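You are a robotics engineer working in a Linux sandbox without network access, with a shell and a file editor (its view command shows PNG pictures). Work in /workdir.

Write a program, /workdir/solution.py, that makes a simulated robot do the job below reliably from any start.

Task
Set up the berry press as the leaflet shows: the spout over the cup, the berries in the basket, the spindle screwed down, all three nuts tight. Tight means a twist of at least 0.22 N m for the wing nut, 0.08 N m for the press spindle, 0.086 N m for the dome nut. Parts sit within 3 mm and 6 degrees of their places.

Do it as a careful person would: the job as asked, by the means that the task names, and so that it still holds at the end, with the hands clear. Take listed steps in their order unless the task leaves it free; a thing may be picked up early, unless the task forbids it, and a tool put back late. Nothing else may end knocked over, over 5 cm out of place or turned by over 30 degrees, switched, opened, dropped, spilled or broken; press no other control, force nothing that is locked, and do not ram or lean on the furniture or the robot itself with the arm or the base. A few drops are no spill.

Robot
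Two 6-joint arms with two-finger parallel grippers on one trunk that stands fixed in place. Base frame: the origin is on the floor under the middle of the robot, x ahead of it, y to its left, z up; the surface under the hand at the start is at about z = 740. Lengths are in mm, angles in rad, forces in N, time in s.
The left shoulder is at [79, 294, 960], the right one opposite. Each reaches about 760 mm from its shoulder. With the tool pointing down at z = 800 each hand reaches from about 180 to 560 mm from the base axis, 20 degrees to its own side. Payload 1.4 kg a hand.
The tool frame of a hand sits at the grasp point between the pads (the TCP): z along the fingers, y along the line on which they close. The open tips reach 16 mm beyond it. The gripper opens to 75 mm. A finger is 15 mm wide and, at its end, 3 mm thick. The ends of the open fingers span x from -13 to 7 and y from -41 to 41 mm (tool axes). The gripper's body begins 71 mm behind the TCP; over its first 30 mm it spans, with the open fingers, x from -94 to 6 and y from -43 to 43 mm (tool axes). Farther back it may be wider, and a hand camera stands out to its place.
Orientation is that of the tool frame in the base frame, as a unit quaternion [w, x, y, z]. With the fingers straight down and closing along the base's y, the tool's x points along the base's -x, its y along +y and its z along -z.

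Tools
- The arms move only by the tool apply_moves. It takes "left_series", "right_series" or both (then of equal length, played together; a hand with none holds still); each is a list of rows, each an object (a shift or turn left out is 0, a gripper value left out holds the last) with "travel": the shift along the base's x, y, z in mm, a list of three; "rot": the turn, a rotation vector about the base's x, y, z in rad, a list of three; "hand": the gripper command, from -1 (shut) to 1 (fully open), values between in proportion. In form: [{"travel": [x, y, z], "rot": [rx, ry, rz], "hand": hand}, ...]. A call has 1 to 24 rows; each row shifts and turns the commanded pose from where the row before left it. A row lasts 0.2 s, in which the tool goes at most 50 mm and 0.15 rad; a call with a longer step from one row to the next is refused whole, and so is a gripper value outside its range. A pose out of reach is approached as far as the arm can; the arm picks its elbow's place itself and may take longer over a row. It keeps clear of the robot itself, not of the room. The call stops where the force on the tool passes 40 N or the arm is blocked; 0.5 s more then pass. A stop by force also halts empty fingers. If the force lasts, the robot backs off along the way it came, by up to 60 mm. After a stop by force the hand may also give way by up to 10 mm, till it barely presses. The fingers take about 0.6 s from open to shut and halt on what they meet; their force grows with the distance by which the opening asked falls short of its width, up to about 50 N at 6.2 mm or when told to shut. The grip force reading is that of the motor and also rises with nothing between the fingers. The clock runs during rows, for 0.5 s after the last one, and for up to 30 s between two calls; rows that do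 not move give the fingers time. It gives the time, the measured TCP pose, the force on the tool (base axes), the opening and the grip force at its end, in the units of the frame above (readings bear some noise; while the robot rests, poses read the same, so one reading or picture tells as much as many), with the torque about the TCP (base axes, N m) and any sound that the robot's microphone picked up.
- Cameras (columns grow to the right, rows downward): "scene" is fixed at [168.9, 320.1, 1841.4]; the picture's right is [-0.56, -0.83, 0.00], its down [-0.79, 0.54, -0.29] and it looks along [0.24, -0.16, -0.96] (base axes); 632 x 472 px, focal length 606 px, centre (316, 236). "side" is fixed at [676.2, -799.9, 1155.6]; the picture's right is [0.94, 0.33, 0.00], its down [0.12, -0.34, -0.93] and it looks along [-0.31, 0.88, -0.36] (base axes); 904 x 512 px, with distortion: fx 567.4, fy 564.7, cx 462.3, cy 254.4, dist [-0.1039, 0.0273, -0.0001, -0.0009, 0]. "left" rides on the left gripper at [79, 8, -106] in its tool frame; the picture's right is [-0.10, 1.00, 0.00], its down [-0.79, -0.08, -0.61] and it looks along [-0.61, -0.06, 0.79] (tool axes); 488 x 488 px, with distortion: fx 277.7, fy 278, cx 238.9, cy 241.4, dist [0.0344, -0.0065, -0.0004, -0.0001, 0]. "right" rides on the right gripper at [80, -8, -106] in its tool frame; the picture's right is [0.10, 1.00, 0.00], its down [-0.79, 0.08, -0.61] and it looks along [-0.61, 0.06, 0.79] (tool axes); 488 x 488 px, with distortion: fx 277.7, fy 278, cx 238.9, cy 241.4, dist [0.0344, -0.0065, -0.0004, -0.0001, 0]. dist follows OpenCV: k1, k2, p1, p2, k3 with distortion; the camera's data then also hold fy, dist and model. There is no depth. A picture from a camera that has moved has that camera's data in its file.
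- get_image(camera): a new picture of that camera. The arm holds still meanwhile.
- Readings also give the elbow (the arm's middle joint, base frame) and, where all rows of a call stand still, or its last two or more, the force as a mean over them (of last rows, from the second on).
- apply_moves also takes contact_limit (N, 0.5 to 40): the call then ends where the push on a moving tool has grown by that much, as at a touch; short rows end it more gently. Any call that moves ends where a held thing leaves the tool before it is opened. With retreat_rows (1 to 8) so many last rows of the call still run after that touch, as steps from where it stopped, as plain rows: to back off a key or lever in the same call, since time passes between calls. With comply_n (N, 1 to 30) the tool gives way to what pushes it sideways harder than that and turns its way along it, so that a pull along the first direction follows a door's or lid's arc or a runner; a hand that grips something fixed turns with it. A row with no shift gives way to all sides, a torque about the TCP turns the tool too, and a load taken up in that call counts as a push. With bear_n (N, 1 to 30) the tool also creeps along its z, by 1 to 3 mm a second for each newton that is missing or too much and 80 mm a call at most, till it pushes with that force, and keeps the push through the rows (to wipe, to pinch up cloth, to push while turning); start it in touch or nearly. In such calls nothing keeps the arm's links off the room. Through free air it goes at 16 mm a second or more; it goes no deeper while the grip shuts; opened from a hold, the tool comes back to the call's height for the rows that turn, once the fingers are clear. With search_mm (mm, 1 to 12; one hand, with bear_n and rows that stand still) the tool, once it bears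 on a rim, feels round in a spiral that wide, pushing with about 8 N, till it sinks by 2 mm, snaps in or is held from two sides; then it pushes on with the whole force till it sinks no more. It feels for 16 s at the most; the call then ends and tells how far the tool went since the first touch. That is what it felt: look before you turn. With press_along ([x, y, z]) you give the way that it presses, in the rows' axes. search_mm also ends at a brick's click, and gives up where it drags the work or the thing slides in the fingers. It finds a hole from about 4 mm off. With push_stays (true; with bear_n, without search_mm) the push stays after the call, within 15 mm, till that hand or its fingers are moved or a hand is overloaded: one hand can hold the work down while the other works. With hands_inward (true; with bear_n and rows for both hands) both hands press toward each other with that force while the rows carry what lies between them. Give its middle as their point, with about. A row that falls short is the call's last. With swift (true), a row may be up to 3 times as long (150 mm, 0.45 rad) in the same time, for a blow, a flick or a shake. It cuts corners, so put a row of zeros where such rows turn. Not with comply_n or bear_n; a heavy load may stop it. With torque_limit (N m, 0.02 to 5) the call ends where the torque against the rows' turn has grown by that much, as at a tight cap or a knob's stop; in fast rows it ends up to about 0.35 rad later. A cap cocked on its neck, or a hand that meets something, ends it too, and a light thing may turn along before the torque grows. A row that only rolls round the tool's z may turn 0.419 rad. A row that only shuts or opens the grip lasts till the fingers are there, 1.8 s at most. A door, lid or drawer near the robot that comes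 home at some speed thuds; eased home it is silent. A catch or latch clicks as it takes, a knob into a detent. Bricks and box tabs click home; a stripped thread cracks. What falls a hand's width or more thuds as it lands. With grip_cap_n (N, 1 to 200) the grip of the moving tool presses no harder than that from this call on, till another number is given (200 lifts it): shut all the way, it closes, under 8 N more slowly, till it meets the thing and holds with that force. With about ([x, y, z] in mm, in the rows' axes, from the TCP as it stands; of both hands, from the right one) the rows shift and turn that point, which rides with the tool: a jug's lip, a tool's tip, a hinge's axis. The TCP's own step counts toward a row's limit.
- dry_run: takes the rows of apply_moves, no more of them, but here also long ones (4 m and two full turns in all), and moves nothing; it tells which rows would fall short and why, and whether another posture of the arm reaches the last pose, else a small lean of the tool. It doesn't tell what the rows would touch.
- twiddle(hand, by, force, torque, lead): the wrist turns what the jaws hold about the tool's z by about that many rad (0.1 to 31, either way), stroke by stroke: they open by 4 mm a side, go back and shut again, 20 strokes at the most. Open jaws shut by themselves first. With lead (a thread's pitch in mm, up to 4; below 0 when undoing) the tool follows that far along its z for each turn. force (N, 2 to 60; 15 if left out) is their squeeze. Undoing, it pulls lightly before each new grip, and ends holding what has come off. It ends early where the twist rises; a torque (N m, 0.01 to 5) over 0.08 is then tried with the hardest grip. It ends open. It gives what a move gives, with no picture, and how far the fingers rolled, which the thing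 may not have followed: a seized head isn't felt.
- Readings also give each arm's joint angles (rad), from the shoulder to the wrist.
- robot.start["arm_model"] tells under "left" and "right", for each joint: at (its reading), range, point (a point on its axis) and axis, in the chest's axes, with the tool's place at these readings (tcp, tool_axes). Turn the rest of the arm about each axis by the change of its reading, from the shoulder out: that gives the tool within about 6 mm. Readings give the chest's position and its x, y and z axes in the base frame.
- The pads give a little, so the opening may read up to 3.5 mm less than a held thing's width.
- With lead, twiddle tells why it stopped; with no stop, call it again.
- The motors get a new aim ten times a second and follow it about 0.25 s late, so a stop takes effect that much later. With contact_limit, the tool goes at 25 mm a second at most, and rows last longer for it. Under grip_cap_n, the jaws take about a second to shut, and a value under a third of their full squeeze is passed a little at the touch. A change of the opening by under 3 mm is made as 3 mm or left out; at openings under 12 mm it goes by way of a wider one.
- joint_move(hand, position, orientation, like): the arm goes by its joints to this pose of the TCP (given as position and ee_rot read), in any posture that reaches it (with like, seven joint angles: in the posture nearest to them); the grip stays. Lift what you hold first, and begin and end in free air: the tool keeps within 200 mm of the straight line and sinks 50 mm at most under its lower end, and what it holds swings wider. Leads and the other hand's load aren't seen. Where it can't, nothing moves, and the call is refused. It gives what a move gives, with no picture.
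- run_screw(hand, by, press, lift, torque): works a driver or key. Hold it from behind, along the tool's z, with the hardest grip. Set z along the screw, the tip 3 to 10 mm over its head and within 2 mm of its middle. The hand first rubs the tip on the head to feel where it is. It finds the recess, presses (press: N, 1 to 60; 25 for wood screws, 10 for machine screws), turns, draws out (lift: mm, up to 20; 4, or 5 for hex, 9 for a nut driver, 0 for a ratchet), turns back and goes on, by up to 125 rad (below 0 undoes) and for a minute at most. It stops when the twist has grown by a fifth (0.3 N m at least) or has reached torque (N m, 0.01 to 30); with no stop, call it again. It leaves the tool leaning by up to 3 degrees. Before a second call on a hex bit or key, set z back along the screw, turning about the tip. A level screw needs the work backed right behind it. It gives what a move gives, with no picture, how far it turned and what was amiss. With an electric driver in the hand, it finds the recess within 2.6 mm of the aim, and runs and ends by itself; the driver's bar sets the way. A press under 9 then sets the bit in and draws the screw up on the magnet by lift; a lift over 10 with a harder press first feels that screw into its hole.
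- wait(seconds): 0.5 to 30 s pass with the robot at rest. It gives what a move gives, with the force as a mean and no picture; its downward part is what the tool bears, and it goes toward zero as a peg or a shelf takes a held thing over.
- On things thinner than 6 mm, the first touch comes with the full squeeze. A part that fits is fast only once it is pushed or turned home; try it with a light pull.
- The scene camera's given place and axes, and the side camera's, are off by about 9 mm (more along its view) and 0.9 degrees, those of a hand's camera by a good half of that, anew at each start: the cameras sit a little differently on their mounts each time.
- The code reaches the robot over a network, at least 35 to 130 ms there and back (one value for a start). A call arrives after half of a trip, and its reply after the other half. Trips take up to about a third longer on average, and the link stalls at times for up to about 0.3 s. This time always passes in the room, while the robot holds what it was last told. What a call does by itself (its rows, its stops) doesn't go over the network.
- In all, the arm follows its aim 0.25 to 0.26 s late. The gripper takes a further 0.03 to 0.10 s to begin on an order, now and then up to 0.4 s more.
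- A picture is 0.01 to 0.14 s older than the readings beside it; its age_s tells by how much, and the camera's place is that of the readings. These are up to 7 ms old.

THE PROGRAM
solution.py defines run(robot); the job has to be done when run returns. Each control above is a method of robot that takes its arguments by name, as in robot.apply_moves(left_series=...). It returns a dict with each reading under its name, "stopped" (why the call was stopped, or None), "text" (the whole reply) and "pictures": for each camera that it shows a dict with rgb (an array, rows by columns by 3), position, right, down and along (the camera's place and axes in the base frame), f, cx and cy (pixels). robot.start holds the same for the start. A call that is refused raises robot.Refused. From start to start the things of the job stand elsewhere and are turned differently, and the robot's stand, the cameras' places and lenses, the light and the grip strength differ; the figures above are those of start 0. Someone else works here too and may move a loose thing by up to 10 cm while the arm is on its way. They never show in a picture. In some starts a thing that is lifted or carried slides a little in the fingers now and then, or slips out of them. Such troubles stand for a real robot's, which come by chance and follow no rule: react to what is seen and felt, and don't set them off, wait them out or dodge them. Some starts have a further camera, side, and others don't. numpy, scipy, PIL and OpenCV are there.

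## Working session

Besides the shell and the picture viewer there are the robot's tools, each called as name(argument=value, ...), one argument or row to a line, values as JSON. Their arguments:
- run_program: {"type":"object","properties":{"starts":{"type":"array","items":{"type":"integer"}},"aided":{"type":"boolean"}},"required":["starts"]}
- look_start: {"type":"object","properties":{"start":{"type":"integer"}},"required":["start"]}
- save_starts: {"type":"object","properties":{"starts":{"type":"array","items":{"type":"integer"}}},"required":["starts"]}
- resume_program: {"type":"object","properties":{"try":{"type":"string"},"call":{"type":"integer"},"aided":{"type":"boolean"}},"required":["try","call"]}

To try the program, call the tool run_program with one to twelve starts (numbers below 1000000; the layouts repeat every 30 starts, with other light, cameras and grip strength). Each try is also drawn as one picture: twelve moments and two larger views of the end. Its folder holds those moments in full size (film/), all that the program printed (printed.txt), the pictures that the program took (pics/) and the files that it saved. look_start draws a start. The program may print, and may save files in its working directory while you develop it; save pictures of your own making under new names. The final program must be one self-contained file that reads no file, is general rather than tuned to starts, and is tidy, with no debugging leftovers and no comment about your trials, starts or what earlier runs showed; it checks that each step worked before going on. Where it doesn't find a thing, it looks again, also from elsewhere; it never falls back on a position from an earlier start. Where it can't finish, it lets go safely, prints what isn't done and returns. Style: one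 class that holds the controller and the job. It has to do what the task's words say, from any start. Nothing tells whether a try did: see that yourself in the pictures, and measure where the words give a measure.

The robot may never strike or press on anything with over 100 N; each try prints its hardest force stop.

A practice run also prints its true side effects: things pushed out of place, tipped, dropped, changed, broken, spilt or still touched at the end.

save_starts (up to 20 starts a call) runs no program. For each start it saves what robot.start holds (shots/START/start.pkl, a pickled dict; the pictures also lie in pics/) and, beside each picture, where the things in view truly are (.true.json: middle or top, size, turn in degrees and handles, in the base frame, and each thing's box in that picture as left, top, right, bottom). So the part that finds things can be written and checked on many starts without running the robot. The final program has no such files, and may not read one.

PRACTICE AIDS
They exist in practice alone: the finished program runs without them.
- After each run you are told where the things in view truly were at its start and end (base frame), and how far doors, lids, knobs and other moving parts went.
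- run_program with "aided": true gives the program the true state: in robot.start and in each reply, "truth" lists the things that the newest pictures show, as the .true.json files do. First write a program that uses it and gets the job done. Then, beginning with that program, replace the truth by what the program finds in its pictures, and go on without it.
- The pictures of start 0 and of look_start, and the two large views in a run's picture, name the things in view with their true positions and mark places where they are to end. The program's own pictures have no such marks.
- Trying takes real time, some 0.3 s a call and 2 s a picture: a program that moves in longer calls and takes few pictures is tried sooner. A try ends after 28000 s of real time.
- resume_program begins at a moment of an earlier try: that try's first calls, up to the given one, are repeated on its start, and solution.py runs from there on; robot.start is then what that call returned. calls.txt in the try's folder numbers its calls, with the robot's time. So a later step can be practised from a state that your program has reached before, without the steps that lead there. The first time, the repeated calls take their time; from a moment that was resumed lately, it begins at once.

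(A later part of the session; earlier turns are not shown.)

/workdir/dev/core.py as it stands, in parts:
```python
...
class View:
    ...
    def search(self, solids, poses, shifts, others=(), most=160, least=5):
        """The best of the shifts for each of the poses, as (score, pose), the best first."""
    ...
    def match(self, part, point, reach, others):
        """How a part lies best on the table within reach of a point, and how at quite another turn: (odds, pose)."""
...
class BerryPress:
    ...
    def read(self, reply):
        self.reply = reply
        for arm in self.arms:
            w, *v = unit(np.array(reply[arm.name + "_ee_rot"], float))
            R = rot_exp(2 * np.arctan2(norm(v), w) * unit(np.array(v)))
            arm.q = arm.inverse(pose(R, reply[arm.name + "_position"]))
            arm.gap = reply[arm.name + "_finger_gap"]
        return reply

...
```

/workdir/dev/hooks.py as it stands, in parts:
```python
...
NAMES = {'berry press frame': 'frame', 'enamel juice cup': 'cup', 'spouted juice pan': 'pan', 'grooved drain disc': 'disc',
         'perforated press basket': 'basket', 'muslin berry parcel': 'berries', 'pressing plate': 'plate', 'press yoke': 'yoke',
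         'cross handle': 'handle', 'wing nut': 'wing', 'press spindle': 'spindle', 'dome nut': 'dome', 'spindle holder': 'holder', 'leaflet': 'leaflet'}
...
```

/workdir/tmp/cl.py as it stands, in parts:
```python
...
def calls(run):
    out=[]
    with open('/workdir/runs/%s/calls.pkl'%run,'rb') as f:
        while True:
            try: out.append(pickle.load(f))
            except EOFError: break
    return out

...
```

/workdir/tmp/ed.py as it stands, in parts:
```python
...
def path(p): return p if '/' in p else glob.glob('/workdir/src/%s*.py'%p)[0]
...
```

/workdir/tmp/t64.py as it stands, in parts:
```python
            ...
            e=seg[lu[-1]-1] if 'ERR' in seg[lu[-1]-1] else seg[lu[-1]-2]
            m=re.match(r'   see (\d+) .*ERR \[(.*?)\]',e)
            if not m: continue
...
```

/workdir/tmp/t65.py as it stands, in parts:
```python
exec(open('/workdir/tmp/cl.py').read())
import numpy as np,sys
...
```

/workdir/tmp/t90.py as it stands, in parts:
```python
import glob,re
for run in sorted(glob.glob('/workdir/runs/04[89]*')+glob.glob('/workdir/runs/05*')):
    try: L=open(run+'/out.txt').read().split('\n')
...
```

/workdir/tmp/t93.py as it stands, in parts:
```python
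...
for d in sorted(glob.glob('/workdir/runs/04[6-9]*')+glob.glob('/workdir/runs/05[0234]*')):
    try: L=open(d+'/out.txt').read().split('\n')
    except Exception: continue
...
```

View /workdir/runs/059_start191/film.png

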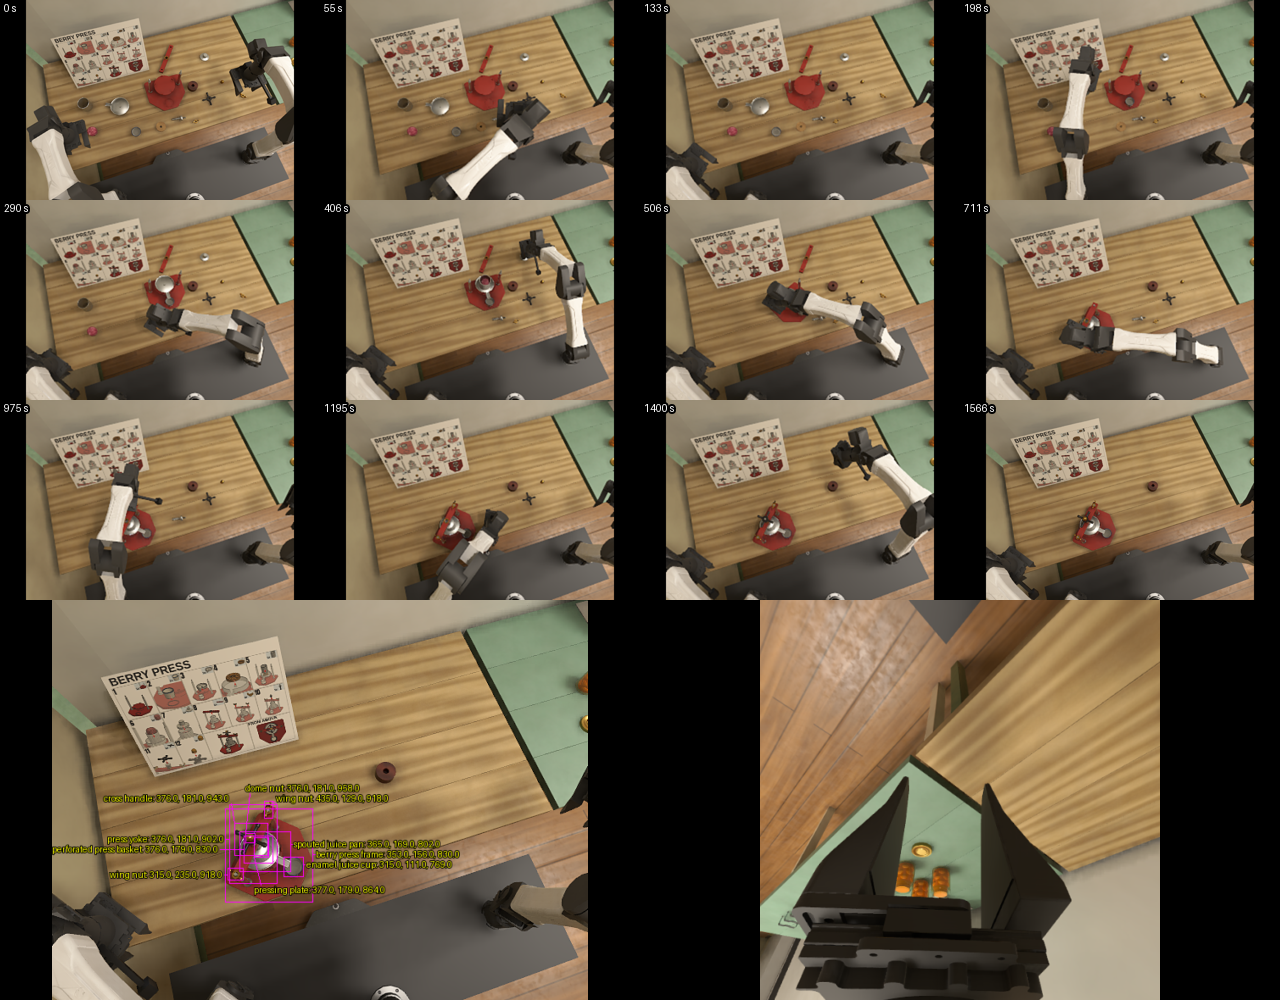

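```bash
cd /workdir && cat tmp/cl.py; ls runs | cut -d_ -f1 | sort | uniq -c | tail -16; cat > tmp/t116.py <<'EOF'
import glob,pickle,re,numpy as np,os
exec(open('/workdir/tmp/cl.py').read())
for d in sorted(glob.glob('runs/0[45]*')):
    if not os.path.exists(d+'/out.txt') or not os.path.exists(d+'/calls.pkl'): continue
    txt=open(d+'/out.txt').read()
    m=re.search(r'CHECKPOINT berries_done call (\d+)',txt); m0=re.search(r'CHECKPOINT basket_done call (\d+)',txt)
    if not m or not m0: continue
    C=calls(d.split('/')[-1]); n=int(m.group(1)); n0=int(m0.group(1))
    def tr(n,last=False):
        out={}
        for c in C:
            if (last or c[0]<=n) and c[3].get('truth'):
                for t in c[3]['truth']: out[t['name']]=t
        return out
    a=tr(n); z=tr(0,True); b=tr(n0)
    if 'muslin berry parcel' not in a: continue
    B,K='muslin berry parcel','perforated press basket'
    pl=[l for l in txt.split('\n') if l.startswith('PLAN berries')][-1]
    arm=pl.split()[2]; base=np.array([60,300 if arm=='left' else -300])
    u=np.array(a[K]['centre'][:2])-base; u/=np.linalg.norm(u); v=np.array([-u[1],u[0]])
    o=np.subtract(a[B]['centre'],a[K]['centre'])[:2]; o2=np.subtract(z[B]['centre'],z[K]['centre'])[:2]
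    seg=txt[m0.end():m.start()]
    seen=re.findall(r'seen \[(.*?)\]',seg)
    print(d[5:],arm[0],pl.split('lean')[1][:7],'off',o,'ahead %.1f aside %.1f'%(o@u,o@v),'end %.1f'%np.linalg.norm(o2),'yaw',a[B]['yaw'],'tilt',a[B]['tilt'],a[B]['size'],'basket moved',np.subtract(a[K]['centre'],b[K]['centre'])[:2],'seen',seen[-1].split()[:3] if seen else '')
EOF
python3 tmp/t116.py
```

```text
import pickle
def calls(run):
    out=[]
    with open('/workdir/runs/%s/calls.pkl'%run,'rb') as f:
        while True:
            try: out.append(pickle.load(f))
            except EOFError: break
    return out

def picfile(d,n):
    import glob,os
    g=[c[0] for c in calls(d.split('/')[-1]) if c[1]=='get_image']
    p=sorted([x for x in glob.glob(d+'/pics/*.png') if not os.path.basename(x).startswith('000')],key=lambda x:int(os.path.basename(x).split('_')[0]))
    return p[g.index(n)+len(p)-len(g)]
     12 044
     12 045
      4 046
     12 047
     12 048
     12 049
     12 050
      1 051
     12 052
      1 053
     12 054
      4 055
      1 056
     12 057
      1 058
     12 059
046_start30 l  15 15  off [ 2. -1.] ahead 2.2 aside -0.2 end 1.0 yaw -134.0 tilt 0 [48.0, 47.0, 42.0] basket moved [-4.  4.] seen ['-4.79', '2.19', '37.3']
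046_start33 l  15 15  off [-4.  0.] ahead -3.2 aside -2.5 end 4.1 yaw -119.0 tilt 0 [48.0, 47.0, 42.0] basket moved [-1.  1.] seen ['-4.53', '0.03', '37.69']
047_start73 l  25 25  off [-3.  2.] ahead -3.6 aside 0.3 end 4.5 yaw -121.0 tilt 0 [48.0, 47.0, 42.0] basket moved [0. 0.] seen ['-1.64', '2.74', '37.39']
047_start76 l  15 15  off [-2.  0.] ahead -1.6 aside -1.1 end 3.2 yaw -148.0 tilt 0 [48.0, 47.0, 42.0] basket moved [0. 1.] seen ['0.04', '-2.77', '36.64']
047_start77 l  15 15  off [-3.  0.] ahead -2.5 aside -1.7 end 3.6 yaw -110.0 tilt 0 [48.0, 47.0, 42.0] basket moved [-1.  0.] seen ['-1.07', '1.19', '36.04']
047_start78 l  15 15  off [-2. -2.] ahead -1.2 aside -2.6 end 3.6 yaw -146.0 tilt 0 [48.0, 47.0, 42.0] basket moved [0. 0.] seen ['-1.84', '-0.28', '36.9']
047_start79 l  15 15  off [0. 2.] ahead -1.0 aside 1.7 end 3.0 yaw 173.0 tilt 0 [48.0, 47.0, 42.0] basket moved [2. 1.] seen ['-0.85', '0.27', '35.55']
047_start80 l  15 15  off [-4.  0.] ahead -3.4 aside -2.1 end 3.0 yaw -166.0 tilt 0 [48.0, 47.0, 42.0] basket moved [0. 0.] seen ['-1.27', '0.7', '36.98']
047_start81 l  15 15  off [-2.  1.] ahead -2.2 aside 0.4 end 3.2 yaw -115.0 tilt 0 [48.0, 47.0, 42.0] basket moved [0. 0.] seen ['0.75', '0.12', '35.33']
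048_start100 r  15 15  off [-3.  1.] ahead -3.0 aside 1.0 end 2.2 yaw 136.0 tilt 0 [48.0, 47.0, 42.0] basket moved [0. 0.] seen ['-0.97', '-0.04', '43.84']
048_start101 l  35 35  off [-2.  2.] ahead -2.8 aside 0.4 end 3.0 yaw -82.0 tilt 0 [48.0, 47.0, 42.0] basket moved [-1.  1.] seen ['-1.96', '0.27', '40.25']
048_start84 l  35 35  off [-2.  0.] ahead -1.8 aside -0.8 end 3.2 yaw -171.0 tilt 0 [48.0, 47.0, 42.0] basket moved [0. 0.] seen ['-0.06', '-0.99', '38.62']
048_start85 l  15 15  off [-1.  0.] ahead -1.0 aside -0.3 end 1.0 yaw -135.0 tilt 0 [48.0, 47.0, 42.0] basket moved [-1.  0.] seen ['0.47', '-0.97', '39.39']
048_start86 l  15 15  off [-2.  1.] ahead -2.1 aside 0.8 end 1.4 yaw -134.0 tilt 0 [48.0, 47.0, 42.0] basket moved [0. 0.] seen ['1.03', '-0.08', '39.54']
048_start87 l  15 15  off [-3.  0.] ahead -2.5 aside -1.6 end 3.2 yaw 162.0 tilt 0 [48.0, 47.0, 42.0] basket moved [0. 0.] seen ['1.23', '-2.17', '38.48']
048_start88 l  15 15  off [-3.  1.] ahead -3.0 aside -0.9 end 3.6 yaw -112.0 tilt 0 [48.0, 47.0, 42.0] basket moved [0. 0.] seen ['-1.6', '-1.86', '38.17']
048_start89 l  15 15  off [-2.  1.] ahead -2.2 aside 0.4 end 2.0 yaw -69.0 tilt 0 [48.0, 47.0, 42.0] basket moved [0. 0.] seen ['0.69', '0.37', '39.61']
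048_start91 l  15 15  off [-2. -3.] ahead -2.4 aside -2.6 end 3.6 yaw -84.0 tilt 0 [48.0, 47.0, 42.0] basket moved [1. 0.] seen ['-0.16', '-1.92', '44.82']
048_start95 l  15 15  off [-2.  1.] ahead -2.2 aside 0.1 end 2.2 yaw -123.0 tilt 0 [48.0, 47.0, 42.0] basket moved [0. 0.] seen ['-0.44', '0.18', '38.24']
048_start97 l  15 15  off [-1.  2.] ahead -1.8 aside 1.3 end 2.8 yaw -147.0 tilt 0 [48.0, 47.0, 42.0] basket moved [0. 0.] seen ['0.28', '-0.02', '39.42']
048_start99 l  15 15  off [0. 3.] ahead -1.5 aside 2.6 end 3.6 yaw -155.0 tilt 0 [48.0, 47.0, 42.0] basket moved [1. 0.] seen ['-0.67', '-1.41', '37.62']
049_start102 l  42 42  off [-2.  2.] ahead -2.7 aside 0.9 end 3.0 yaw -160.0 tilt 0 [48.0, 47.0, 42.0] basket moved [0. 0.] seen ['0.77', '1.', '40.']
049_start103 l  25 25  off [-2.  3.] ahead -3.2 aside 1.6 end 3.2 yaw -117.0 tilt 0 [48.0, 47.0, 42.0] basket moved [0. 0.] seen ['-0.61', '1.12', '38.69']
049_start104 l  25 25  off [0. 3.] ahead -1.0 aside 2.8 end 3.6 yaw -163.0 tilt 0 [48.0, 47.0, 42.0] basket moved [0. 0.] seen ['0.37', '0.33', '39.66']
049_start105 l  25 25  off [-2.  2.] ahead -2.8 aside 0.6 end 2.8 yaw -137.0 tilt 0 [48.0, 47.0, 42.0] basket moved [0. 1.] seen ['2.11', '-2.07', '42.5']
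049_start106 l  15 15  off [-3.  1.] ahead -3.0 aside -0.9 end 4.0 yaw -150.0 tilt 0 [48.0, 47.0, 42.0] basket moved [0. 0.] seen ['-0.63', '-0.64', '40.02']
049_start107 l  25 25  off [-3. -1.] ahead -1.9 aside -2.5 end 3.2 yaw -97.0 tilt 0 [48.0, 47.0, 42.0] basket moved [0. 0.] seen ['-0.25', '-2.2', '37.81']
049_start108 l  15 15  off [0. 4.] ahead -1.4 aside 3.7 end 3.2 yaw -153.0 tilt 0 [48.0, 47.0, 42.0] basket moved [0. 0.] seen ['0.16', '-0.23', '40.09']
049_start109 l  15 15  off [1. 2.] ahead -0.2 aside 2.2 end 2.2 yaw -169.0 tilt 0 [48.0, 47.0, 42.0] basket moved [0. 0.] seen ['-0.17', '0.38', '39.04']
049_start110 l  25 25  off [-1.  3.] ahead -2.4 aside 2.0 end 2.8 yaw 179.0 tilt 0 [48.0, 47.0, 42.0] basket moved [0. 0.] seen ['0.54', '1.02', '39.85']
049_start111 l  25 25  off [-3. -1.] ahead -2.6 aside -1.8 end 2.0 yaw -115.0 tilt 0 [48.0, 47.0, 42.0] basket moved [0. 0.] seen ['1.54', '-2.17', '42.16']
049_start112 l  42 42  off [0. 3.] ahead -2.4 aside 1.7 end 3.0 yaw -171.0 tilt 0 [48.0, 47.0, 42.0] basket moved [0. 0.] seen ['-0.55', '-0.01', '39.59']
049_start113 l  15 15  off [-2.  1.] ahead -2.2 aside 0.0 end 2.2 yaw -146.0 tilt 0 [48.0, 47.0, 42.0] basket moved [0. 0.] seen ['0.37', '-1.99', '41.56']
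050_start114 l  35 35  off [3. 2.] ahead 1.9 aside 3.1 end 3.6 yaw -166.0 tilt 0 [48.0, 47.0, 42.0] basket moved [ 1. -1.] seen ['1.67', '-1.33', '41.84']
050_start116 l  15 15  off [0. 0.] ahead 0.0 aside 0.0 end 1.4 yaw -143.0 tilt 0 [48.0, 47.0, 42.0] basket moved [0. 0.] seen ['0.1', '-0.39', '42.02']
050_start117 l  15 15  off [0. 3.] ahead -1.6 aside 2.5 end 3.2 yaw 161.0 tilt 0 [48.0, 47.0, 42.0] basket moved [0. 0.] seen ['0.5', '-0.02', '39.48']
050_start118 l  15 15  off [-2. -1.] ahead -1.1 aside -2.0 end 2.2 yaw -110.0 tilt 0 [48.0, 47.0, 42.0] basket moved [ 0. -1.] seen ['-0.66', '-2.23', '43.47']
050_start119 l  15 15  off [-1.  2.] ahead -1.6 aside 1.5 end 1.4 yaw -70.0 tilt 0 [48.0, 47.0, 42.0] basket moved [-1. -1.] seen ['-1.47', '0.8', '37.1']
050_start120 l  15 15  off [-2.  1.] ahead -2.2 aside 0.1 end 2.0 yaw -156.0 tilt 0 [48.0, 47.0, 42.0] basket moved [0. 0.] seen ['0.39', '-1.26', '40.2']
050_start121 l  15 15  off [-2. -1.] ahead -2.1 aside -0.7 end 3.2 yaw -44.0 tilt 0 [48.0, 47.0, 42.0] basket moved [0. 0.] seen ['2.59', '-1.54', '40.07']
050_start122 l  15 15  off [0. 3.] ahead -1.5 aside 2.6 end 3.0 yaw -128.0 tilt 0 [48.0, 47.0, 42.0] basket moved [0. 0.] seen ['0.54', '-2.55', '40.03']
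050_start123 l  15 15  off [-1.  1.] ahead -1.4 aside 0.2 end 2.2 yaw -121.0 tilt 0 [48.0, 47.0, 42.0] basket moved [0. 0.] seen ['-0.67', '-0.08', '38.33']
050_start124 l  25 25  off [-2.  0.] ahead -1.8 aside -0.9 end 2.2 yaw -112.0 tilt 0 [48.0, 47.0, 42.0] basket moved [0. 0.] seen ['-0.91', '-0.78', '43.53']
050_start125 l  15 15  off [-2.  2.] ahead -2.7 aside 0.9 end 3.6 yaw -123.0 tilt 0 [48.0, 47.0, 42.0] basket moved [0. 0.] seen ['-0.92', '0.09', '39.04']
052_start126 l  25 25  off [-2.  1.] ahead -2.2 aside 0.0 end 3.2 yaw -166.0 tilt 0 [48.0, 47.0, 42.0] basket moved [0. 0.] seen ['-0.35', '-1.65', '42.16']
052_start127 l  15 15  off [-1.  2.] ahead -1.8 aside 1.3 end 2.2 yaw -147.0 tilt 0 [48.0, 47.0, 42.0] basket moved [0. 0.] seen ['0.29', '-0.02', '38.45']
052_start128 l  15 15  off [1. 3.] ahead -0.8 aside 3.1 end 3.2 yaw -165.0 tilt 0 [48.0, 47.0, 42.0] basket moved [0. 0.] seen ['0.7', '-0.28', '41.37']
052_start129 l  15 15  off [2. 3.] ahead 0.2 aside 3.6 end 2.2 yaw -156.0 tilt 0 [48.0, 47.0, 42.0] basket moved [0. 0.] seen ['1.12', '-0.8', '41.06']
052_start130 r  15 15  off [-2. -1.] ahead -2.0 aside -0.9 end 2.2 yaw 140.0 tilt 0 [48.0, 47.0, 42.0] basket moved [ 1. -1.] seen ['-0.53', '-0.55', '40.88']
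052_start131 l  42 42  off [-3.  2.] ahead -3.6 aside -0.2 end 3.0 yaw -49.0 tilt 0 [48.0, 47.0, 42.0] basket moved [0. 0.] seen ['-0.85', '0.37', '38.19']
052_start132 l  15 15  off [-2.  0.] ahead -2.0 aside 0.2 end 2.2 yaw -98.0 tilt 0 [48.0, 47.0, 42.0] basket moved [0. 0.] seen ['0.39', '-0.84', '39.68']
052_start133 l  25 25  off [-3.  3.] ahead -4.1 aside 1.1 end 3.6 yaw -116.0 tilt 0 [48.0, 47.0, 42.0] basket moved [1. 0.] seen ['-1.57', '-2.07', '40.71']
052_start134 l  25 25  off [-3.  0.] ahead -2.8 aside -1.0 end 4.1 yaw -179.0 tilt 0 [48.0, 47.0, 42.0] basket moved [-1.  0.] seen ['0.71', '0.63', '38.66']
052_start144 l  35 35  off [-2.  2.] ahead -2.6 aside 1.0 end 3.2 yaw -168.0 tilt 0 [48.0, 47.0, 42.0] basket moved [0. 1.] seen ['0.06', '-0.23', '39.26']
052_start145 l  15 15  off [-2. -1.] ahead -1.6 aside -1.6 end 1.4 yaw -143.0 tilt 0 [48.0, 47.0, 42.0] basket moved [0. 0.] seen ['-0.8', '-0.77', '38.4']
```

View /workdir/start0/pics/000_side.png

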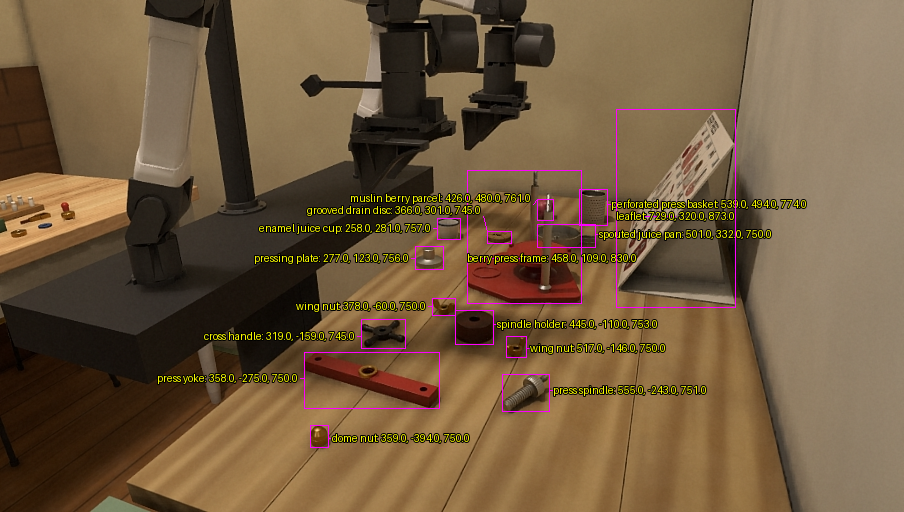

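```bash
cd /workdir && sed -n '/PLAN berries/,/CHECKPOINT berries_done/p' runs/052_start133/out.txt | cut -c1-220; cat > tmp/t117.py <<'EOF'
import glob,pickle,re,numpy as np,os
exec(open('/workdir/tmp/cl.py').read())
B,K='muslin berry parcel','perforated press basket'
rows=[]
for d in sorted(glob.glob('runs/04[89]*')+glob.glob('runs/05[025]*')):
    if not os.path.exists(d+'/out.txt') or not os.path.exists(d+'/calls.pkl'): continue
    txt=open(d+'/out.txt').read()
    m=re.search(r'CHECKPOINT berries_done call (\d+)',txt); m0=re.search(r'CHECKPOINT basket_done call (\d+)',txt)
    if not m or not m0: continue
    C={c[0]:c for c in calls(d.split('/')[-1])}; n=int(m.group(1))
    seg=txt[m0.end():m.start()]
    i=seg.rfind('   seen')
    L=[l for l in seg[:i].split('\n') if re.match(r'   see \d+ berries',l)]
    pl=[l for l in txt.split('\n') if l.startswith('PLAN berries')][-1]
    arm=pl.split()[2]; base=np.array([60,300 if arm=='left' else -300])
    def off(k):
        t={t['name']:t for t in C[k][3].get('truth') or []}
        if B not in t or K not in t: return None
        u=np.array(t[K]['centre'][:2])-base; u/=np.linalg.norm(u); v=np.array([-u[1],u[0]])
        o=np.subtract(t[B]['centre'],t[K]['centre'])[:2]
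        return np.array([o@u,o@v]),t[B]['tilt'],np.array([u,v])
    fr=[int(l.split()[1]) for l in seg[:i].split('\n') if re.match(r'   see \d+ frame',l)]
    a=off(fr[-1]); z=off(n); h=off(fr[-2])
    if a is None or z is None or h is None: continue
    M=a[2]
    seen=M@np.array(re.findall(r'seen \[(.*?)\]',seg)[-1].split()[:2],float)
    err=[M@np.array(re.search(r'ERR \[(.*?)\]',l).group(1).split()[:2],float) for l in L[-2:] if 'ERR' in l]
    if len(err)<2: continue
    rows.append(np.r_[h[0],a[0],z[0],seen,err[0],err[1],a[1]])
    print(d[5:],pl.split('lean')[1][:7],np.round(rows[-1],1))
R=np.array(rows); np.set_printoptions(precision=2,suppress=True,linewidth=200)
print('hover(2) held(2) after(2) seen(2) errhover(2) errlast(2) tilt'); print(R.mean(0)); print(R.std(0)); print(np.corrcoef(R.T)[[2,3,4,5]])
EOF
python3 tmp/t117.py | tail -58
```

```text
PLAN berries left last lean 25 25 [ 0.51  0.78  1.14  0.82  1.55 -0.03] 280.4
   pinpoint [(7.2, array([0.53, 1.24, 0.  ])), (5.1, array([0.54, 1.02, 0.  ]))]
   see 0117 berries share 0.58 chi 0.1 [ 0.1  -0.24  0.3   0.08 -0.04  0.04] 
   land [0.53 1.1  0.19]
   at grasp [-0.53 -1.1  -0.19 -0.22  0.27 -0.17]
   gap 47.4 [-0.03 -1.02  0.11 -0.22  0.27 -0.17] [ 0.6  0.6 -0.6]
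   vantage 348 348 [0. 0. 0.]
   see 0123 frame share 0.61 chi 1.9 [ 0.06 -1.05  1.41 -0.18 -0.14 -0.06] 
   see 0124 frame share 0.61 chi 1.7 [ 0.13 -1.    1.32 -0.17 -0.16 -0.06] 
   see 0124 basket share 0.65 chi 0.0 [ 0.45  0.01  0.08 -0.03 -0.14  0.  ] 
   see 0124 berries share 0.59 chi 0.0 [ 0.26 -0.11  0.93  0.37 -0.22  0.  ] ERR [ 0.83 -1.44  1.52] tilt 1
   see 0124 berries share 0.57 chi 0.0 [ 0.06 -0.02  0.29 -0.54 -1.51  0.  ] ERR [-0.85 -0.4   2.08] tilt 1
   line up [ 2.1   1.13 -0.53 -0.71  0.11  0.  ]
   work in 0 0 [-0.61 -0.02 54.83] [-1.17 -0.14 38.81  0.07  0.22  0.08] entry 58 [-2.9  1.   0.9]
   see 0127 frame share 0.62 chi 2.1 [ 0.16  0.83 -0.64 -0.12  0.16  0.17] 
   see 0127 basket share 0.56 chi 0.0 [-0.44  0.25  0.25  0.04  0.03 -0.  ] 
   see 0127 berries share 0.65 chi 0.0 [ 0.09 -0.08  0.99  0.39 -0.31  0.  ] ERR [ 0.67 -1.22  1.71] tilt 0
   see 0127 berries share 0.64 chi 0.0 [ 0.43 -0.2   0.14  0.54 -0.23 -0.  ] ERR [ 0.02 -0.77  2.06] tilt 0
   seen [-1.57 -2.07 40.71  0.05 -0.18 -0.14]
   see 0130 frame share 0.61 chi 0.9 [-0.14  0.56  0.28 -0.11  0.04  0.06] 
   colour 190 [0.45 0.42]
   SEAT berries [   0.      0.      0.      0.      0.   -134.98]
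CHECKPOINT berries_done call 130 t 308.1
048_start100  15 15  [-3.  -1.  -3.  -1.  -3.   1.  -1.  -0.   6.8  1.1  2.   0.9  1. ]
048_start101  35 35  [ 0.   0.  -2.2 -0.4 -2.8  0.4 -1.7 -1.   1.3 -0.7  7.   0.5  1. ]
048_start84  35 35  [-3.1 -0.3 -1.8 -0.8 -1.8 -0.8  0.4 -0.9  3.  -0.6  2.3 -0.6  1. ]
048_start85  15 15  [-1.9 -0.5 -1.  -0.3 -1.  -0.3  0.7 -0.8  1.8  0.2  1.1  0.2  1. ]
048_start86  15 15  [-2.1  0.8 -1.1  0.9 -2.1  0.8  1.   0.   2.3 -0.9  0.1 -0.3  0. ]
048_start87  15 15  [-4.1  0.9 -3.4 -2.1 -2.5 -1.6  2.2 -1.2  5.1  0.5 -0.6 -0.7  1. ]
048_start88  15 15  [-0.5 -2.8 -2.5 -1.7 -3.  -0.9 -0.3 -2.4  3.1 -0.7  0.9 -0.8  1. ]
048_start89  15 15  [-0.7 -1.2 -2.2  0.4 -2.2  0.4  0.6  0.6  2.9  0.3  5.  -0.3  1. ]
048_start91  15 15  [-3.1 -0.5 -3.3 -1.5 -2.4 -2.6 -0.5 -1.9  6.4  0.3  3.2 -0.1  1. ]
048_start95  15 15  [ 0.   0.  -2.2  0.1 -2.2  0.1 -0.5 -0.   1.7 -1.2  1.6 -1.2  1. ]
048_start97  15 15  [-1.8  1.3 -1.3  0.4 -1.8  1.3  0.3  0.1  2.2  0.3  3.3  0.2  1. ]
048_start99  15 15  [-0.4 -1.4 -0.4 -1.4 -1.5  2.6  0.1 -1.6  1.7 -0.2 10.  -0.7  1. ]
049_start102  42 42  [-4.   1.4 -2.7  0.9 -2.7  0.9  0.3  1.2  3.5 -0.1  4.5 -0.1  1. ]
049_start103  25 25  [-1.2 -1.9 -2.7  0.7 -3.2  1.6 -1.1  0.7  2.  -0.3  2.  -0.3  1. ]
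049_start104  25 25  [-4.4 -2.6 -3.5  0.9 -1.   2.8  0.2  0.4  5.  -0.7  4.5 -0.7  1. ]
049_start105  25 25  [-4.2 -2.8 -2.8  0.5 -2.8  0.6  2.9 -0.5  6.  -0.6  2.3 -0.2  1. ]
049_start106  15 15  [-4.2  0.7 -3.  -0.9 -3.  -0.9 -0.1 -0.9  3.  -0.5  7.8  0.3  0. ]
049_start107  25 25  [-1.1 -1.9 -1.1 -1.9 -1.9 -2.5  1.  -2.   3.5 -0.1  3.9 -0.3  1. ]
049_start108  15 15  [-0.4  0.9 -0.9 -0.4 -1.4  3.7  0.2 -0.2  2.4  0.1  2.2  0.1  1. ]
049_start109  15 15  [ 1.4 -0.3 -1.4  0.3 -0.2  2.2 -0.3  0.2  1.7 -0.3  1.8 -0.3  1. ]
049_start110  25 25  [-0.3 -1.4 -1.1  1.7 -2.4  2.  -0.1  1.2  2.  -0.5  1.6 -0.3  1. ]
049_start111  25 25  [-5.8 -1.7 -3.6 -2.1 -2.6 -1.8  2.1 -1.6  5.8  0.2  5.5  0.1  1. ]
049_start112  42 42  [-1.5 -3.8 -1.4 -0.2 -2.4  1.7 -0.3 -0.5  1.8 -0.4  8.5  0.3  1. ]
049_start113  15 15  [-2.2  0.  -1.8 -0.9 -2.2  0.   1.2 -1.6  2.2 -0.8  5.6 -0.6  1. ]
050_start114  35 35  [ 1.3 -0.5  0.   0.   1.9  3.1  2.1 -0.5  2.3 -0.4  1.8 -0.3  1. ]
050_start116  15 15  [-0.7 -1.3 -1.  -0.3  0.   0.   0.2 -0.3  1.8 -0.4  0.9 -0.3  1. ]
050_start117  15 15  [-2.8  0.6 -2.2 -0.2 -1.6  2.5  0.4  0.2  2.7 -0.3  1.6 -0.2  1. ]
050_start118  15 15  [ 0.3 -2.2  0.9 -3.  -1.1 -2.   0.7 -2.2  1.2  0.3  2.1  0.2  3. ]
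050_start119  15 15  [-0.6 -1.3 -3.2 -0.1 -1.6  1.5 -1.7  0.2  2.2  0.9  3.9  0.3  1. ]
050_start120  15 15  [-2.4 -2.1 -0.9 -0.4 -2.2  0.1  0.8 -1.   2.4 -1.   1.8 -0.8  1. ]
050_start121  15 15  [-4.4 -2.3 -3.3 -1.5 -2.1 -0.7  2.3 -1.9  5.9 -0.   4.4  0.4  0. ]
050_start122  15 15  [-4.  -1.1 -2.6 -1.5 -1.5  2.6  1.7 -2.   4.3 -0.1  4.7 -0.2  1. ]
050_start123  15 15  [ 1.4 -0.2 -1.4  0.2 -1.4  0.2 -0.5 -0.5  1.8 -0.6  1.8 -0.7  1. ]
050_start124  25 25  [ 1.8 -1.3 -1.8 -0.9 -1.8 -0.9 -0.4 -1.1  1.5  0.1  1.4  0.1  0. ]
050_start125  15 15  [-0.9 -0.4 -2.2  0.  -2.7  0.9 -0.9 -0.3  1.4 -0.3  1.9 -0.4  1. ]
052_start126  25 25  [-3.1 -0.4 -2.7 -1.3 -2.2  0.   0.4 -1.6  3.4 -0.7  1.9 -0.2  1. ]
052_start127  15 15  [-0.9 -0.5 -1.3  0.4 -1.8  1.3  0.3  0.1  1.9 -0.2  1.7 -0.2  1. ]
052_start128  15 15  [ 0.2 -2.2  0.   0.  -0.8  3.1  0.7  0.1  0.7 -0.1  0.5 -0.   1. ]
052_start129  15 15  [ 0.5 -0.9  1.4 -0.4  0.2  3.6  1.4 -0.1  0.9  0.4  1.   0.3  1. ]
052_start130  15 15  [-1.1 -1.9 -1.1 -0.9 -2.  -0.9 -0.6 -0.5  1.1  0.1  1.1  0.1  1. ]
052_start131  42 42  [-2.2 -0.4 -3.  -1.  -3.6 -0.2 -0.9 -0.2  2.6  0.6  2.2  0.4  1. ]
052_start132  15 15  [-1.   0.1 -1.1 -0.9 -2.   0.2  0.3 -0.9  2.6  0.3  4.7  0.2  1. ]
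052_start133  25 25  [-1.7 -1.  -1.2 -1.9 -4.1  1.1 -0.3 -2.6  1.2 -0.7  0.4 -0.7  0. ]
052_start134  25 25  [-5.7  1.2 -3.5  0.9 -2.8 -1.   0.5  0.8  4.6 -0.3  3.5 -0.2  1. ]
052_start144  35 35  [-2.6  1.  -3.6  0.6 -2.6  1.   0.1 -0.2  4.3 -0.2  4.6 -0.3  1. ]
052_start145  15 15  [ 0.3 -1.  -1.6 -1.6 -1.6 -1.6 -0.5 -1.   2.3  0.5  2.1  0.5  1. ]
hover(2) held(2) after(2) seen(2) errhover(2) errlast(2) tilt
[-1.67 -0.78 -1.86 -0.49 -1.95  0.54  0.3  -0.61  2.83 -0.17  2.96 -0.14  0.93]
[1.88 1.22 1.17 1.   1.04 1.6  1.01 0.94 1.55 0.49 2.25 0.42 0.44]
[[ 0.68 -0.15  1.   -0.05  0.59  0.3   0.1  -0.06 -0.7  -0.03 -0.21  0.01  0.28]
 [ 0.07  0.23 -0.05  1.    0.1   0.53 -0.15  0.87 -0.14 -0.29 -0.05 -0.15 -0.16]
 [ 0.46 -0.05  0.59  0.1   1.    0.39  0.29  0.12 -0.29  0.06 -0.16 -0.    0.24]
 [ 0.25  0.03  0.3   0.53  0.39  1.   -0.02  0.47 -0.3  -0.1   0.04 -0.05 -0.05]]
```

```bash
cd /workdir && cat > tmp/t118.py <<'EOF'
import glob,pickle,re,numpy as np,os
exec(open('/workdir/tmp/cl.py').read())
B,K='muslin berry parcel','perforated press basket'
rows=[]
for d in sorted(glob.glob('runs/04[89]*')+glob.glob('runs/05[025]*')):
    if not os.path.exists(d+'/out.txt') or not os.path.exists(d+'/calls.pkl'): continue
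    txt=open(d+'/out.txt').read()
    m=re.search(r'CHECKPOINT berries_done call (\d+)',txt); m0=re.search(r'CHECKPOINT basket_done call (\d+)',txt)
    if not m or not m0: continue
    C={c[0]:c for c in calls(d.split('/')[-1])}; n=int(m.group(1))
    seg=txt[m0.end():m.start()]; i=seg.rfind('   seen')
    pl=[l for l in txt.split('\n') if l.startswith('PLAN berries')][-1]; arm=pl.split()[2]
    fr=[int(l.split()[1]) for l in seg[:i].split('\n') if re.match(r'   see \d+ frame',l)]
    k=fr[-1]; T=lambda k:{t['name']:t for t in C[k][3].get('truth') or []}
    a,z=T(k),T(n)
    if B not in a or B not in z or K not in z or K not in a: continue
    r0,r1=C[k-1][3],C[k+1][3]
    w,x,y,zq=r0[arm+'_ee_rot']; ty=np.array([2*(x*y-w*zq),1-2*(x*x+zq*zq)]); ty/=np.linalg.norm(ty); u=np.array([ty[1],-ty[0]])
    M=np.array([u,ty]); head=np.degrees(np.arctan2(u[1],u[0]))
    sh=M@np.subtract(z[B]['centre'],a[B]['centre'])[:2]; held=M@np.subtract(a[B]['centre'],a[K]['centre'])[:2]
    hm=M@np.subtract(r1[arm+'_position'],r0[arm+'_position'])[:2]
    rel=(a[B]['yaw']-head+180)%360-180
    rows.append((round(rel),d[5:],pl.split('lean')[1][:4],'gap %.1f'%r0[arm+'_finger_gap'],'held',held.round(1),'shift',sh.round(1),'hand',hm.round(1),'dyaw',(z[B]['yaw']-a[B]['yaw']+180)%360-180,'drop',a[B]['centre'][2]-z[B]['centre'][2],'tilt',a[B]['tilt']))
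for r in sorted(rows,key=lambda r:r[0]): print(*r)
EOF
python3 tmp/t118.py
```

```text
-166 048_start87  15  gap 45.2 held [-3.4 -2.1] shift [0.8 0.5] hand [ 0.  -0.2] dyaw 0.0 drop 39.0 tilt 1
-166 050_start117  15  gap 45.1 held [-2.2 -0.2] shift [0.6 2.8] hand [ 0.2 -0.1] dyaw -1.0 drop 39.0 tilt 1
-156 049_start104  25  gap 46.3 held [-3.4  1.1] shift [3.5 2.1] hand [-0.1 -0.1] dyaw 10.0 drop 39.0 tilt 1
-154 052_start134  25  gap 46.2 held [-3.4  1.1] shift [-0.4 -2.2] hand [ 1.6 -0. ] dyaw -8.0 drop 38.0 tilt 1
-142 048_start84  35  gap 47.1 held [-1.7 -1. ] shift [0. 0.] hand [-0.1  0. ] dyaw 0.0 drop 36.0 tilt 1
-142 052_start144  35  gap 47.1 held [-3.6  0.3] shift [0.4 1.4] hand [-0.2  0.7] dyaw 3.0 drop 37.0 tilt 1
-139 049_start102  42  gap 47.3 held [-2.6  1.2] shift [0. 0.] hand [-0.4  1.5] dyaw 0.0 drop 37.0 tilt 1
-139 049_start108  15  gap 47.4 held [-1.  -0.2] shift [-0.   4.1] hand [-0.   0.4] dyaw 0.0 drop 39.0 tilt 1
-139 050_start114  35  gap 47.4 held [0. 0.] shift [2.6 3.7] hand [1.7 0. ] dyaw 2.0 drop 41.0 tilt 1
-137 049_start109  15  gap 47.2 held [-1.4  0.3] shift [1.1 1.9] hand [-0.1  0.1] dyaw 0.0 drop 37.0 tilt 1
-136 049_start110  25  gap 47.2 held [-1.4  1.4] shift [-1.4 -0. ] hand [-1.5 -0.9] dyaw 0.0 drop 38.0 tilt 1
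-132 048_start86  15  gap 46.5 held [-1.  1.] shift [-1. -0.] hand [-0.1  0.2] dyaw 0.0 drop 38.0 tilt 0
-132 052_start126  25  gap 46.9 held [-2.5 -1.6] shift [0.3 1.4] hand [-0.7 -0.9] dyaw -1.0 drop 41.0 tilt 1
-129 050_start116  15  gap 46.3 held [-1.  -0.2] shift [1.  0.2] hand [-0.   0.1] dyaw 0.0 drop 41.0 tilt 1
-128 050_start120  15  gap 46.5 held [-0.9 -0.5] shift [-1.3  0.4] hand [ 0.2 -0.4] dyaw -1.0 drop 39.0 tilt 1
-128 052_start128  15  gap 46.0 held [0. 0.] shift [-1.  3.] hand [-0.2 -0.8] dyaw 0.0 drop 39.0 tilt 1
-121 048_start85  15  gap 45.5 held [-1.  -0.2] shift [-1.  -0.2] hand [ 0.4 -0.1] dyaw 0.0 drop 38.0 tilt 1
-121 048_start99  15  gap 45.0 held [-0.2 -1.4] shift [-0.7  4.4] hand [-0.1  0.2] dyaw 1.0 drop 36.0 tilt 1
-121 052_start145  15  gap 45.7 held [-1.5 -1.7] shift [0. 0.] hand [-0.1 -0.3] dyaw 0.0 drop 37.0 tilt 1
-120 052_start129  15  gap 45.5 held [ 1.4 -0.3] shift [-1.5  3.9] hand [-1.1 -0.2] dyaw -1.0 drop 39.0 tilt 1
-116 049_start112  42  gap 45.4 held [-1.4 -0.3] shift [-1.1  1.9] hand [ 0.2 -0.2] dyaw 2.0 drop 37.0 tilt 1
-115 048_start97  15  gap 45.1 held [-1.4  0.3] shift [-0.5  0.8] hand [-0.7  0.2] dyaw 0.0 drop 38.0 tilt 1
-115 052_start127  15  gap 45.0 held [-1.4  0.3] shift [-0.5  0.8] hand [0.2 0.4] dyaw 0.0 drop 37.0 tilt 1
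-114 049_start113  15  gap 45.1 held [-1.7 -1. ] shift [-0.5  0.9] hand [ 0.1 -0.1] dyaw -1.0 drop 41.0 tilt 1
-113 049_start106  15  gap 45.1 held [-3. -1.] shift [0. 0.] hand [-0.2  0.5] dyaw 0.0 drop 39.0 tilt 0
-109 052_start132  15  gap 44.8 held [-1.2 -0.8] shift [-0.8  1.2] hand [-0.2 -0.1] dyaw 0.0 drop 38.0 tilt 1
-106 049_start105  25  gap 45.2 held [-2.8  0.6] shift [-0.5  0.8] hand [-0.3 -0.1] dyaw 1.0 drop 42.0 tilt 1
-103 050_start122  15  gap 46.4 held [-2.7 -1.3] shift [1.4 4. ] hand [0.1 0.3] dyaw 1.0 drop 40.0 tilt 1
-99 049_start111  25  gap 46.4 held [-3.6 -2. ] shift [1.  0.3] hand [-0.1 -0.4] dyaw -1.0 drop 42.0 tilt 1
-98 048_start91  15  gap 47.3 held [-3.3 -1.4] shift [ 1.8 -1.4] hand [-0.   0.4] dyaw 3.0 drop 44.0 tilt 1
-93 048_start95  15  gap 47.3 held [-2.2 -0.1] shift [0. 0.] hand [-0.1  0.2] dyaw 0.0 drop 37.0 tilt 1
-93 050_start125  15  gap 47.2 held [-2.2 -0.1] shift [-0.5  0.9] hand [-0.2  0.7] dyaw -1.0 drop 38.0 tilt 1
-89 050_start124  25  gap 47.2 held [-1.8 -0.8] shift [0. 0.] hand [-0.1 -0.4] dyaw 0.0 drop 41.0 tilt 0
-86 050_start123  15  gap 47.3 held [-1.4  0.3] shift [0. 0.] hand [-0.1 -0.6] dyaw -1.0 drop 37.0 tilt 1
-85 049_start103  25  gap 47.3 held [-2.7  0.7] shift [-0.5  0.9] hand [-0.2 -0.2] dyaw -1.0 drop 36.0 tilt 1
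-85 052_start133  25  gap 47.4 held [-1.2 -1.9] shift [-2.1  3.4] hand [ 0.1 -0.7] dyaw 0.0 drop 38.0 tilt 0
-71 048_start88  15  gap 45.5 held [-2.3 -2. ] shift [-0.7  0.8] hand [-0.5 -0.3] dyaw 0.0 drop 37.0 tilt 1
-70 050_start118  15  gap 44.8 held [ 1.2 -2.9] shift [-1.4  0.1] hand [-0.3 -0.3] dyaw 1.0 drop 41.0 tilt 3
-63 049_start107  25  gap 45.1 held [-1.1 -2. ] shift [0. 0.] hand [ 1.4 -0.3] dyaw 0.0 drop 36.0 tilt 1
-57 048_start89  15  gap 45.2 held [-2.2  0.6] shift [0. 0.] hand [0.1 0.2] dyaw 0.0 drop 39.0 tilt 1
-57 050_start119  15  gap 45.3 held [-3.2  0.2] shift [1.  0.3] hand [0.3 0.2] dyaw 2.0 drop 36.0 tilt 1
-55 050_start121  15  gap 45.2 held [-3.3 -1.4] shift [1.2 0.8] hand [ 0.  -0.5] dyaw 0.0 drop 41.0 tilt 0
-50 048_start101  35  gap 45.6 held [-2.2 -0.2] shift [-1.9  1.2] hand [-0.9  0.6] dyaw 0.0 drop 38.0 tilt 1
-33 052_start131  42  gap 45.8 held [-3.2  0.1] shift [-0.3  1. ] hand [1.1 0.4] dyaw 1.0 drop 36.0 tilt 1
127 048_start100  15  gap 45.7 held [-3.1 -0.6] shift [0.3 2. ] hand [-0.   0.4] dyaw 2.0 drop 42.0 tilt 1
139 052_start130  15  gap 45.6 held [-1.1 -0.9] shift [-0.1 -2. ] hand [0.4 0.2] dyaw -3.0 drop 39.0 tilt 1
```

```bash
cd /workdir && python3 - <<'EOF'
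exec(open('/workdir/tmp/cl.py').read())
import re,glob
for run in ['052_start133','052_start129','050_start122','049_start108','052_start128','048_start99']:
    d='runs/'+run; txt=open(d+'/out.txt').read()
    m=re.search(r'CHECKPOINT berries_done call (\d+)',txt); m0=re.search(r'CHECKPOINT basket_done call (\d+)',txt)
    seg=txt[m0.end():m.start()]; i=seg.rfind('   seen')
    k=[int(l.split()[1]) for l in seg[:i].split('\n') if re.match(r'   see \d+ frame',l)][-1]
    C={c[0]:c for c in calls(run)}
    print(run,k,'basket_done',m0.group(1))
    for n in (k-1,k+1):
        c=C[n]; kw=c[2]
        print('  ',n,c[1],{a:(b if not isinstance(b,list) else [(r.get('hand'),[round(x,1) for x in r['travel']]) for r in b][-2:]) for a,b in kw.items()},c[3]['time_s'],c[3]['left_finger_gap'],c[3]['left_grasp_force'])
EOF
grep -n "fingers(" src/*.py
```

```text
052_start133 127 basket_done 115
   126 apply_moves {'left_series': [(None, [0.1, 0.1, -4.9]), (None, [0.1, 0.1, -4.9])]} 304.8 47.4 6.0
   128 apply_moves {'left_series': [(None, [-0.9, -0.3, 5.9]), (0.4933333333333334, [0.0, 0.0, 0.0])], 'grip_cap_n': 200} 306.5 56.1 0.1
052_start129 109 basket_done 97
   108 apply_moves {'left_series': [(None, [-0.3, -0.3, -4.2]), (None, [-0.3, -0.3, -4.2])]} 250.5 45.5 4.2
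   110 apply_moves {'left_series': [(None, [0.2, 1.4, -5.1]), (0.4933333333333334, [0.0, 0.0, 0.0])], 'grip_cap_n': 200} 252.0 56.3 0.0
050_start122 152 basket_done 139
   151 apply_moves {'left_series': [(None, [0.1, -0.1, -4.0]), (None, [0.1, -0.1, -4.0])]} 351.6 46.4 7.2
   153 apply_moves {'left_series': [(None, [0.7, -1.2, 5.6]), (0.4933333333333334, [0.0, 0.0, 0.0])], 'grip_cap_n': 200} 353.1 56.6 0.1
049_start108 112 basket_done 100
   111 apply_moves {'left_series': [(None, [-0.1, -0.0, -1.6]), (None, [-0.1, -0.0, -0.8])]} 273.2 47.4 6.9
   113 apply_moves {'left_series': [(None, [-0.0, -0.6, 0.6]), (0.4933333333333334, [0.0, 0.0, 0.0])], 'grip_cap_n': 200} 274.7 56.0 0.1
052_start128 121 basket_done 107
   120 apply_moves {'left_series': [(None, [0.1, 0.2, -1.7]), (None, [0.1, 0.1, -0.9])]} 286.6 46.0 7.2
   122 apply_moves {'left_series': [(None, [-1.8, -1.4, -4.1]), (0.4933333333333334, [0.0, 0.0, 0.0])], 'grip_cap_n': 200} 288.2 55.8 0.1
048_start99 112 basket_done 100
   111 apply_moves {'left_series': [(None, [0.1, -0.1, -1.7]), (None, [0.1, -0.0, -0.9])]} 261.6 45.0 6.1
   113 apply_moves {'left_series': [(None, [-0.9, -0.1, -1.7]), (0.4933333333333334, [0.0, 0.0, 0.0])], 'grip_cap_n': 200} 263.2 56.0 0.2
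src/p5_control.py:140:    def fingers(self, arm, gap, squeeze=200):
src/p5_control.py:210:            self.fingers(arm, gap)
src/p7_handle.py:41:        self.fingers(arm, 0, grip.squeeze)
src/p7_handle.py:77:            self.fingers(arm, min(arm.grip.width + spare, 75))
src/p8_screw.py:59:            self.fingers(arm, 0)
src/p8_screw.py:64:            self.fingers(arm, THREADS[part.kind].open)
src/p8_screw.py:117:            self.fingers(arm, thread.open)
src/p9_drag.py:100:        self.fingers(arm, 0)
src/p9_drag.py:111:        self.fingers(arm, 44)
src/pb_job.py:73:            self.fingers(arm, 0, arm.grip.squeeze)
src/pb_job.py:77:            self.fingers(arm, min(arm.gap + 16, 75))
```

```bash
cd /workdir && cat > solution.py <<'EOF'
import os, pickle, glob, numpy as np
exec(open('/workdir/tmp/cl.py').read())
K={133:('052',127),129:('052',109),122:('050',152),108:('049',112),128:('052',121),99:('048',112)}
def run(robot):
    st=int(os.getcwd().split('start')[-1]); r,k=K[st]
    n=len(glob.glob('/workdir/runs/06*_start%d'%st)+glob.glob('/workdir/runs/07*_start%d'%st))
    kw={c[0]:c for c in calls('%s_start%d'%(r,st))}[k+1][2]
    def show(tag):
        t={t['name']:t for t in robot.get_image(camera='left')['truth']}
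        b,K_=t['muslin berry parcel'],t['perforated press basket']
        print(tag,np.subtract(b['centre'],K_['centre']),b['yaw'],b['tilt'])
    show('held')
    cap=[200,5,1.5][(n-1)%3]
    if cap<5:
        x=robot.apply_moves(left_series=kw['left_series'][:1]+[{}],grip_cap_n=cap); print(x['left_grasp_force'],x['left_finger_gap'],x['stopped']); show('eased')
        x=robot.apply_moves(left_series=kw['left_series'][1:],grip_cap_n=cap)
    else:
        x=robot.apply_moves(left_series=kw['left_series'],grip_cap_n=cap)
    print('cap',cap,x['left_finger_gap'],x['time_s'],x['stopped']); show('after')
EOF
```

```text
(no output)
```

resume_program(
  try="052_start129",
  call=109,
  aided=true,
)

```text
start 129: the program ran to its end; ended at 252 s after 3 calls; force stops 0; side effects: none; picture: runs/060_start129/film.png
truly, at the start (base frame, mm): berry press frame middle [485.0, 87.0, 830.0], turned 174.0 degrees; enamel juice cup middle [349.0, 381.0, 757.0], turned -53.0 degrees; spouted juice pan middle [499.0, 321.0, 750.0], turned 27.0 degrees; grooved drain disc middle [315.0, 181.0, 745.0], turned -18.0 degrees; perforated press basket middle [347.0, 484.0, 774.0], turned -12.0 degrees; muslin berry parcel middle [505.0, 504.0, 761.0], turned -88.0 degrees; pressing plate middle [717.0, -59.0, 756.0], turned -99.0 degrees; press yoke middle [588.0, -315.0, 750.0], turned 59.0 degrees; cross handle middle [460.0, -289.0, 745.0], turned -5.0 degrees; wing nut middle [350.0, -60.0, 750.0], turned -79.0 degrees; wing nut middle [354.0, -251.0, 750.0], turned 165.0 degrees; press spindle middle [400.0, -99.0, 751.0], turned 159.0 degrees; dome nut middle [350.0, -169.0, 750.0], turned -107.0 degrees; spindle holder middle [495.0, -110.0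, 753.0], turned -90.0 degrees
truly, at the end (base frame, mm): berry press frame middle [485.0, 87.0, 830.0], turned 174.0 degrees; enamel juice cup middle [489.0, 146.0, 769.0], turned -103.0 degrees; spouted juice pan middle [482.0, 70.0, 802.0], turned 176.0 degrees; perforated press basket middle [479.0, 54.0, 830.0], turned -49.0 degrees; muslin berry parcel middle [480.0, 57.0, 827.0], turned -156.0 degrees; pressing plate middle [717.0, -59.0, 756.0], turned -99.0 degrees; press yoke middle [588.0, -315.0, 750.0], turned 59.0 degrees; cross handle middle [460.0, -289.0, 745.0], turned -5.0 degrees; wing nut middle [350.0, -60.0, 750.0], turned -79.0 degrees; wing nut middle [354.0, -251.0, 750.0], turned 165.0 degrees; press spindle middle [400.0, -99.0, 751.0], turned 159.0 degrees; dome nut middle [350.0, -169.0, 750.0], turned -107.0 degrees; spindle holder middle [495.0, -110.0, 753.0], turned -90.0 degrees; leaflet middle [735.0, 215.0, 873.0], turned -92.0 degrees
held [ 1. -1. 36.] -155.0 1
cap 200 56.3 251.8 None
after [ 1.  3. -3.] -156.0 0
```

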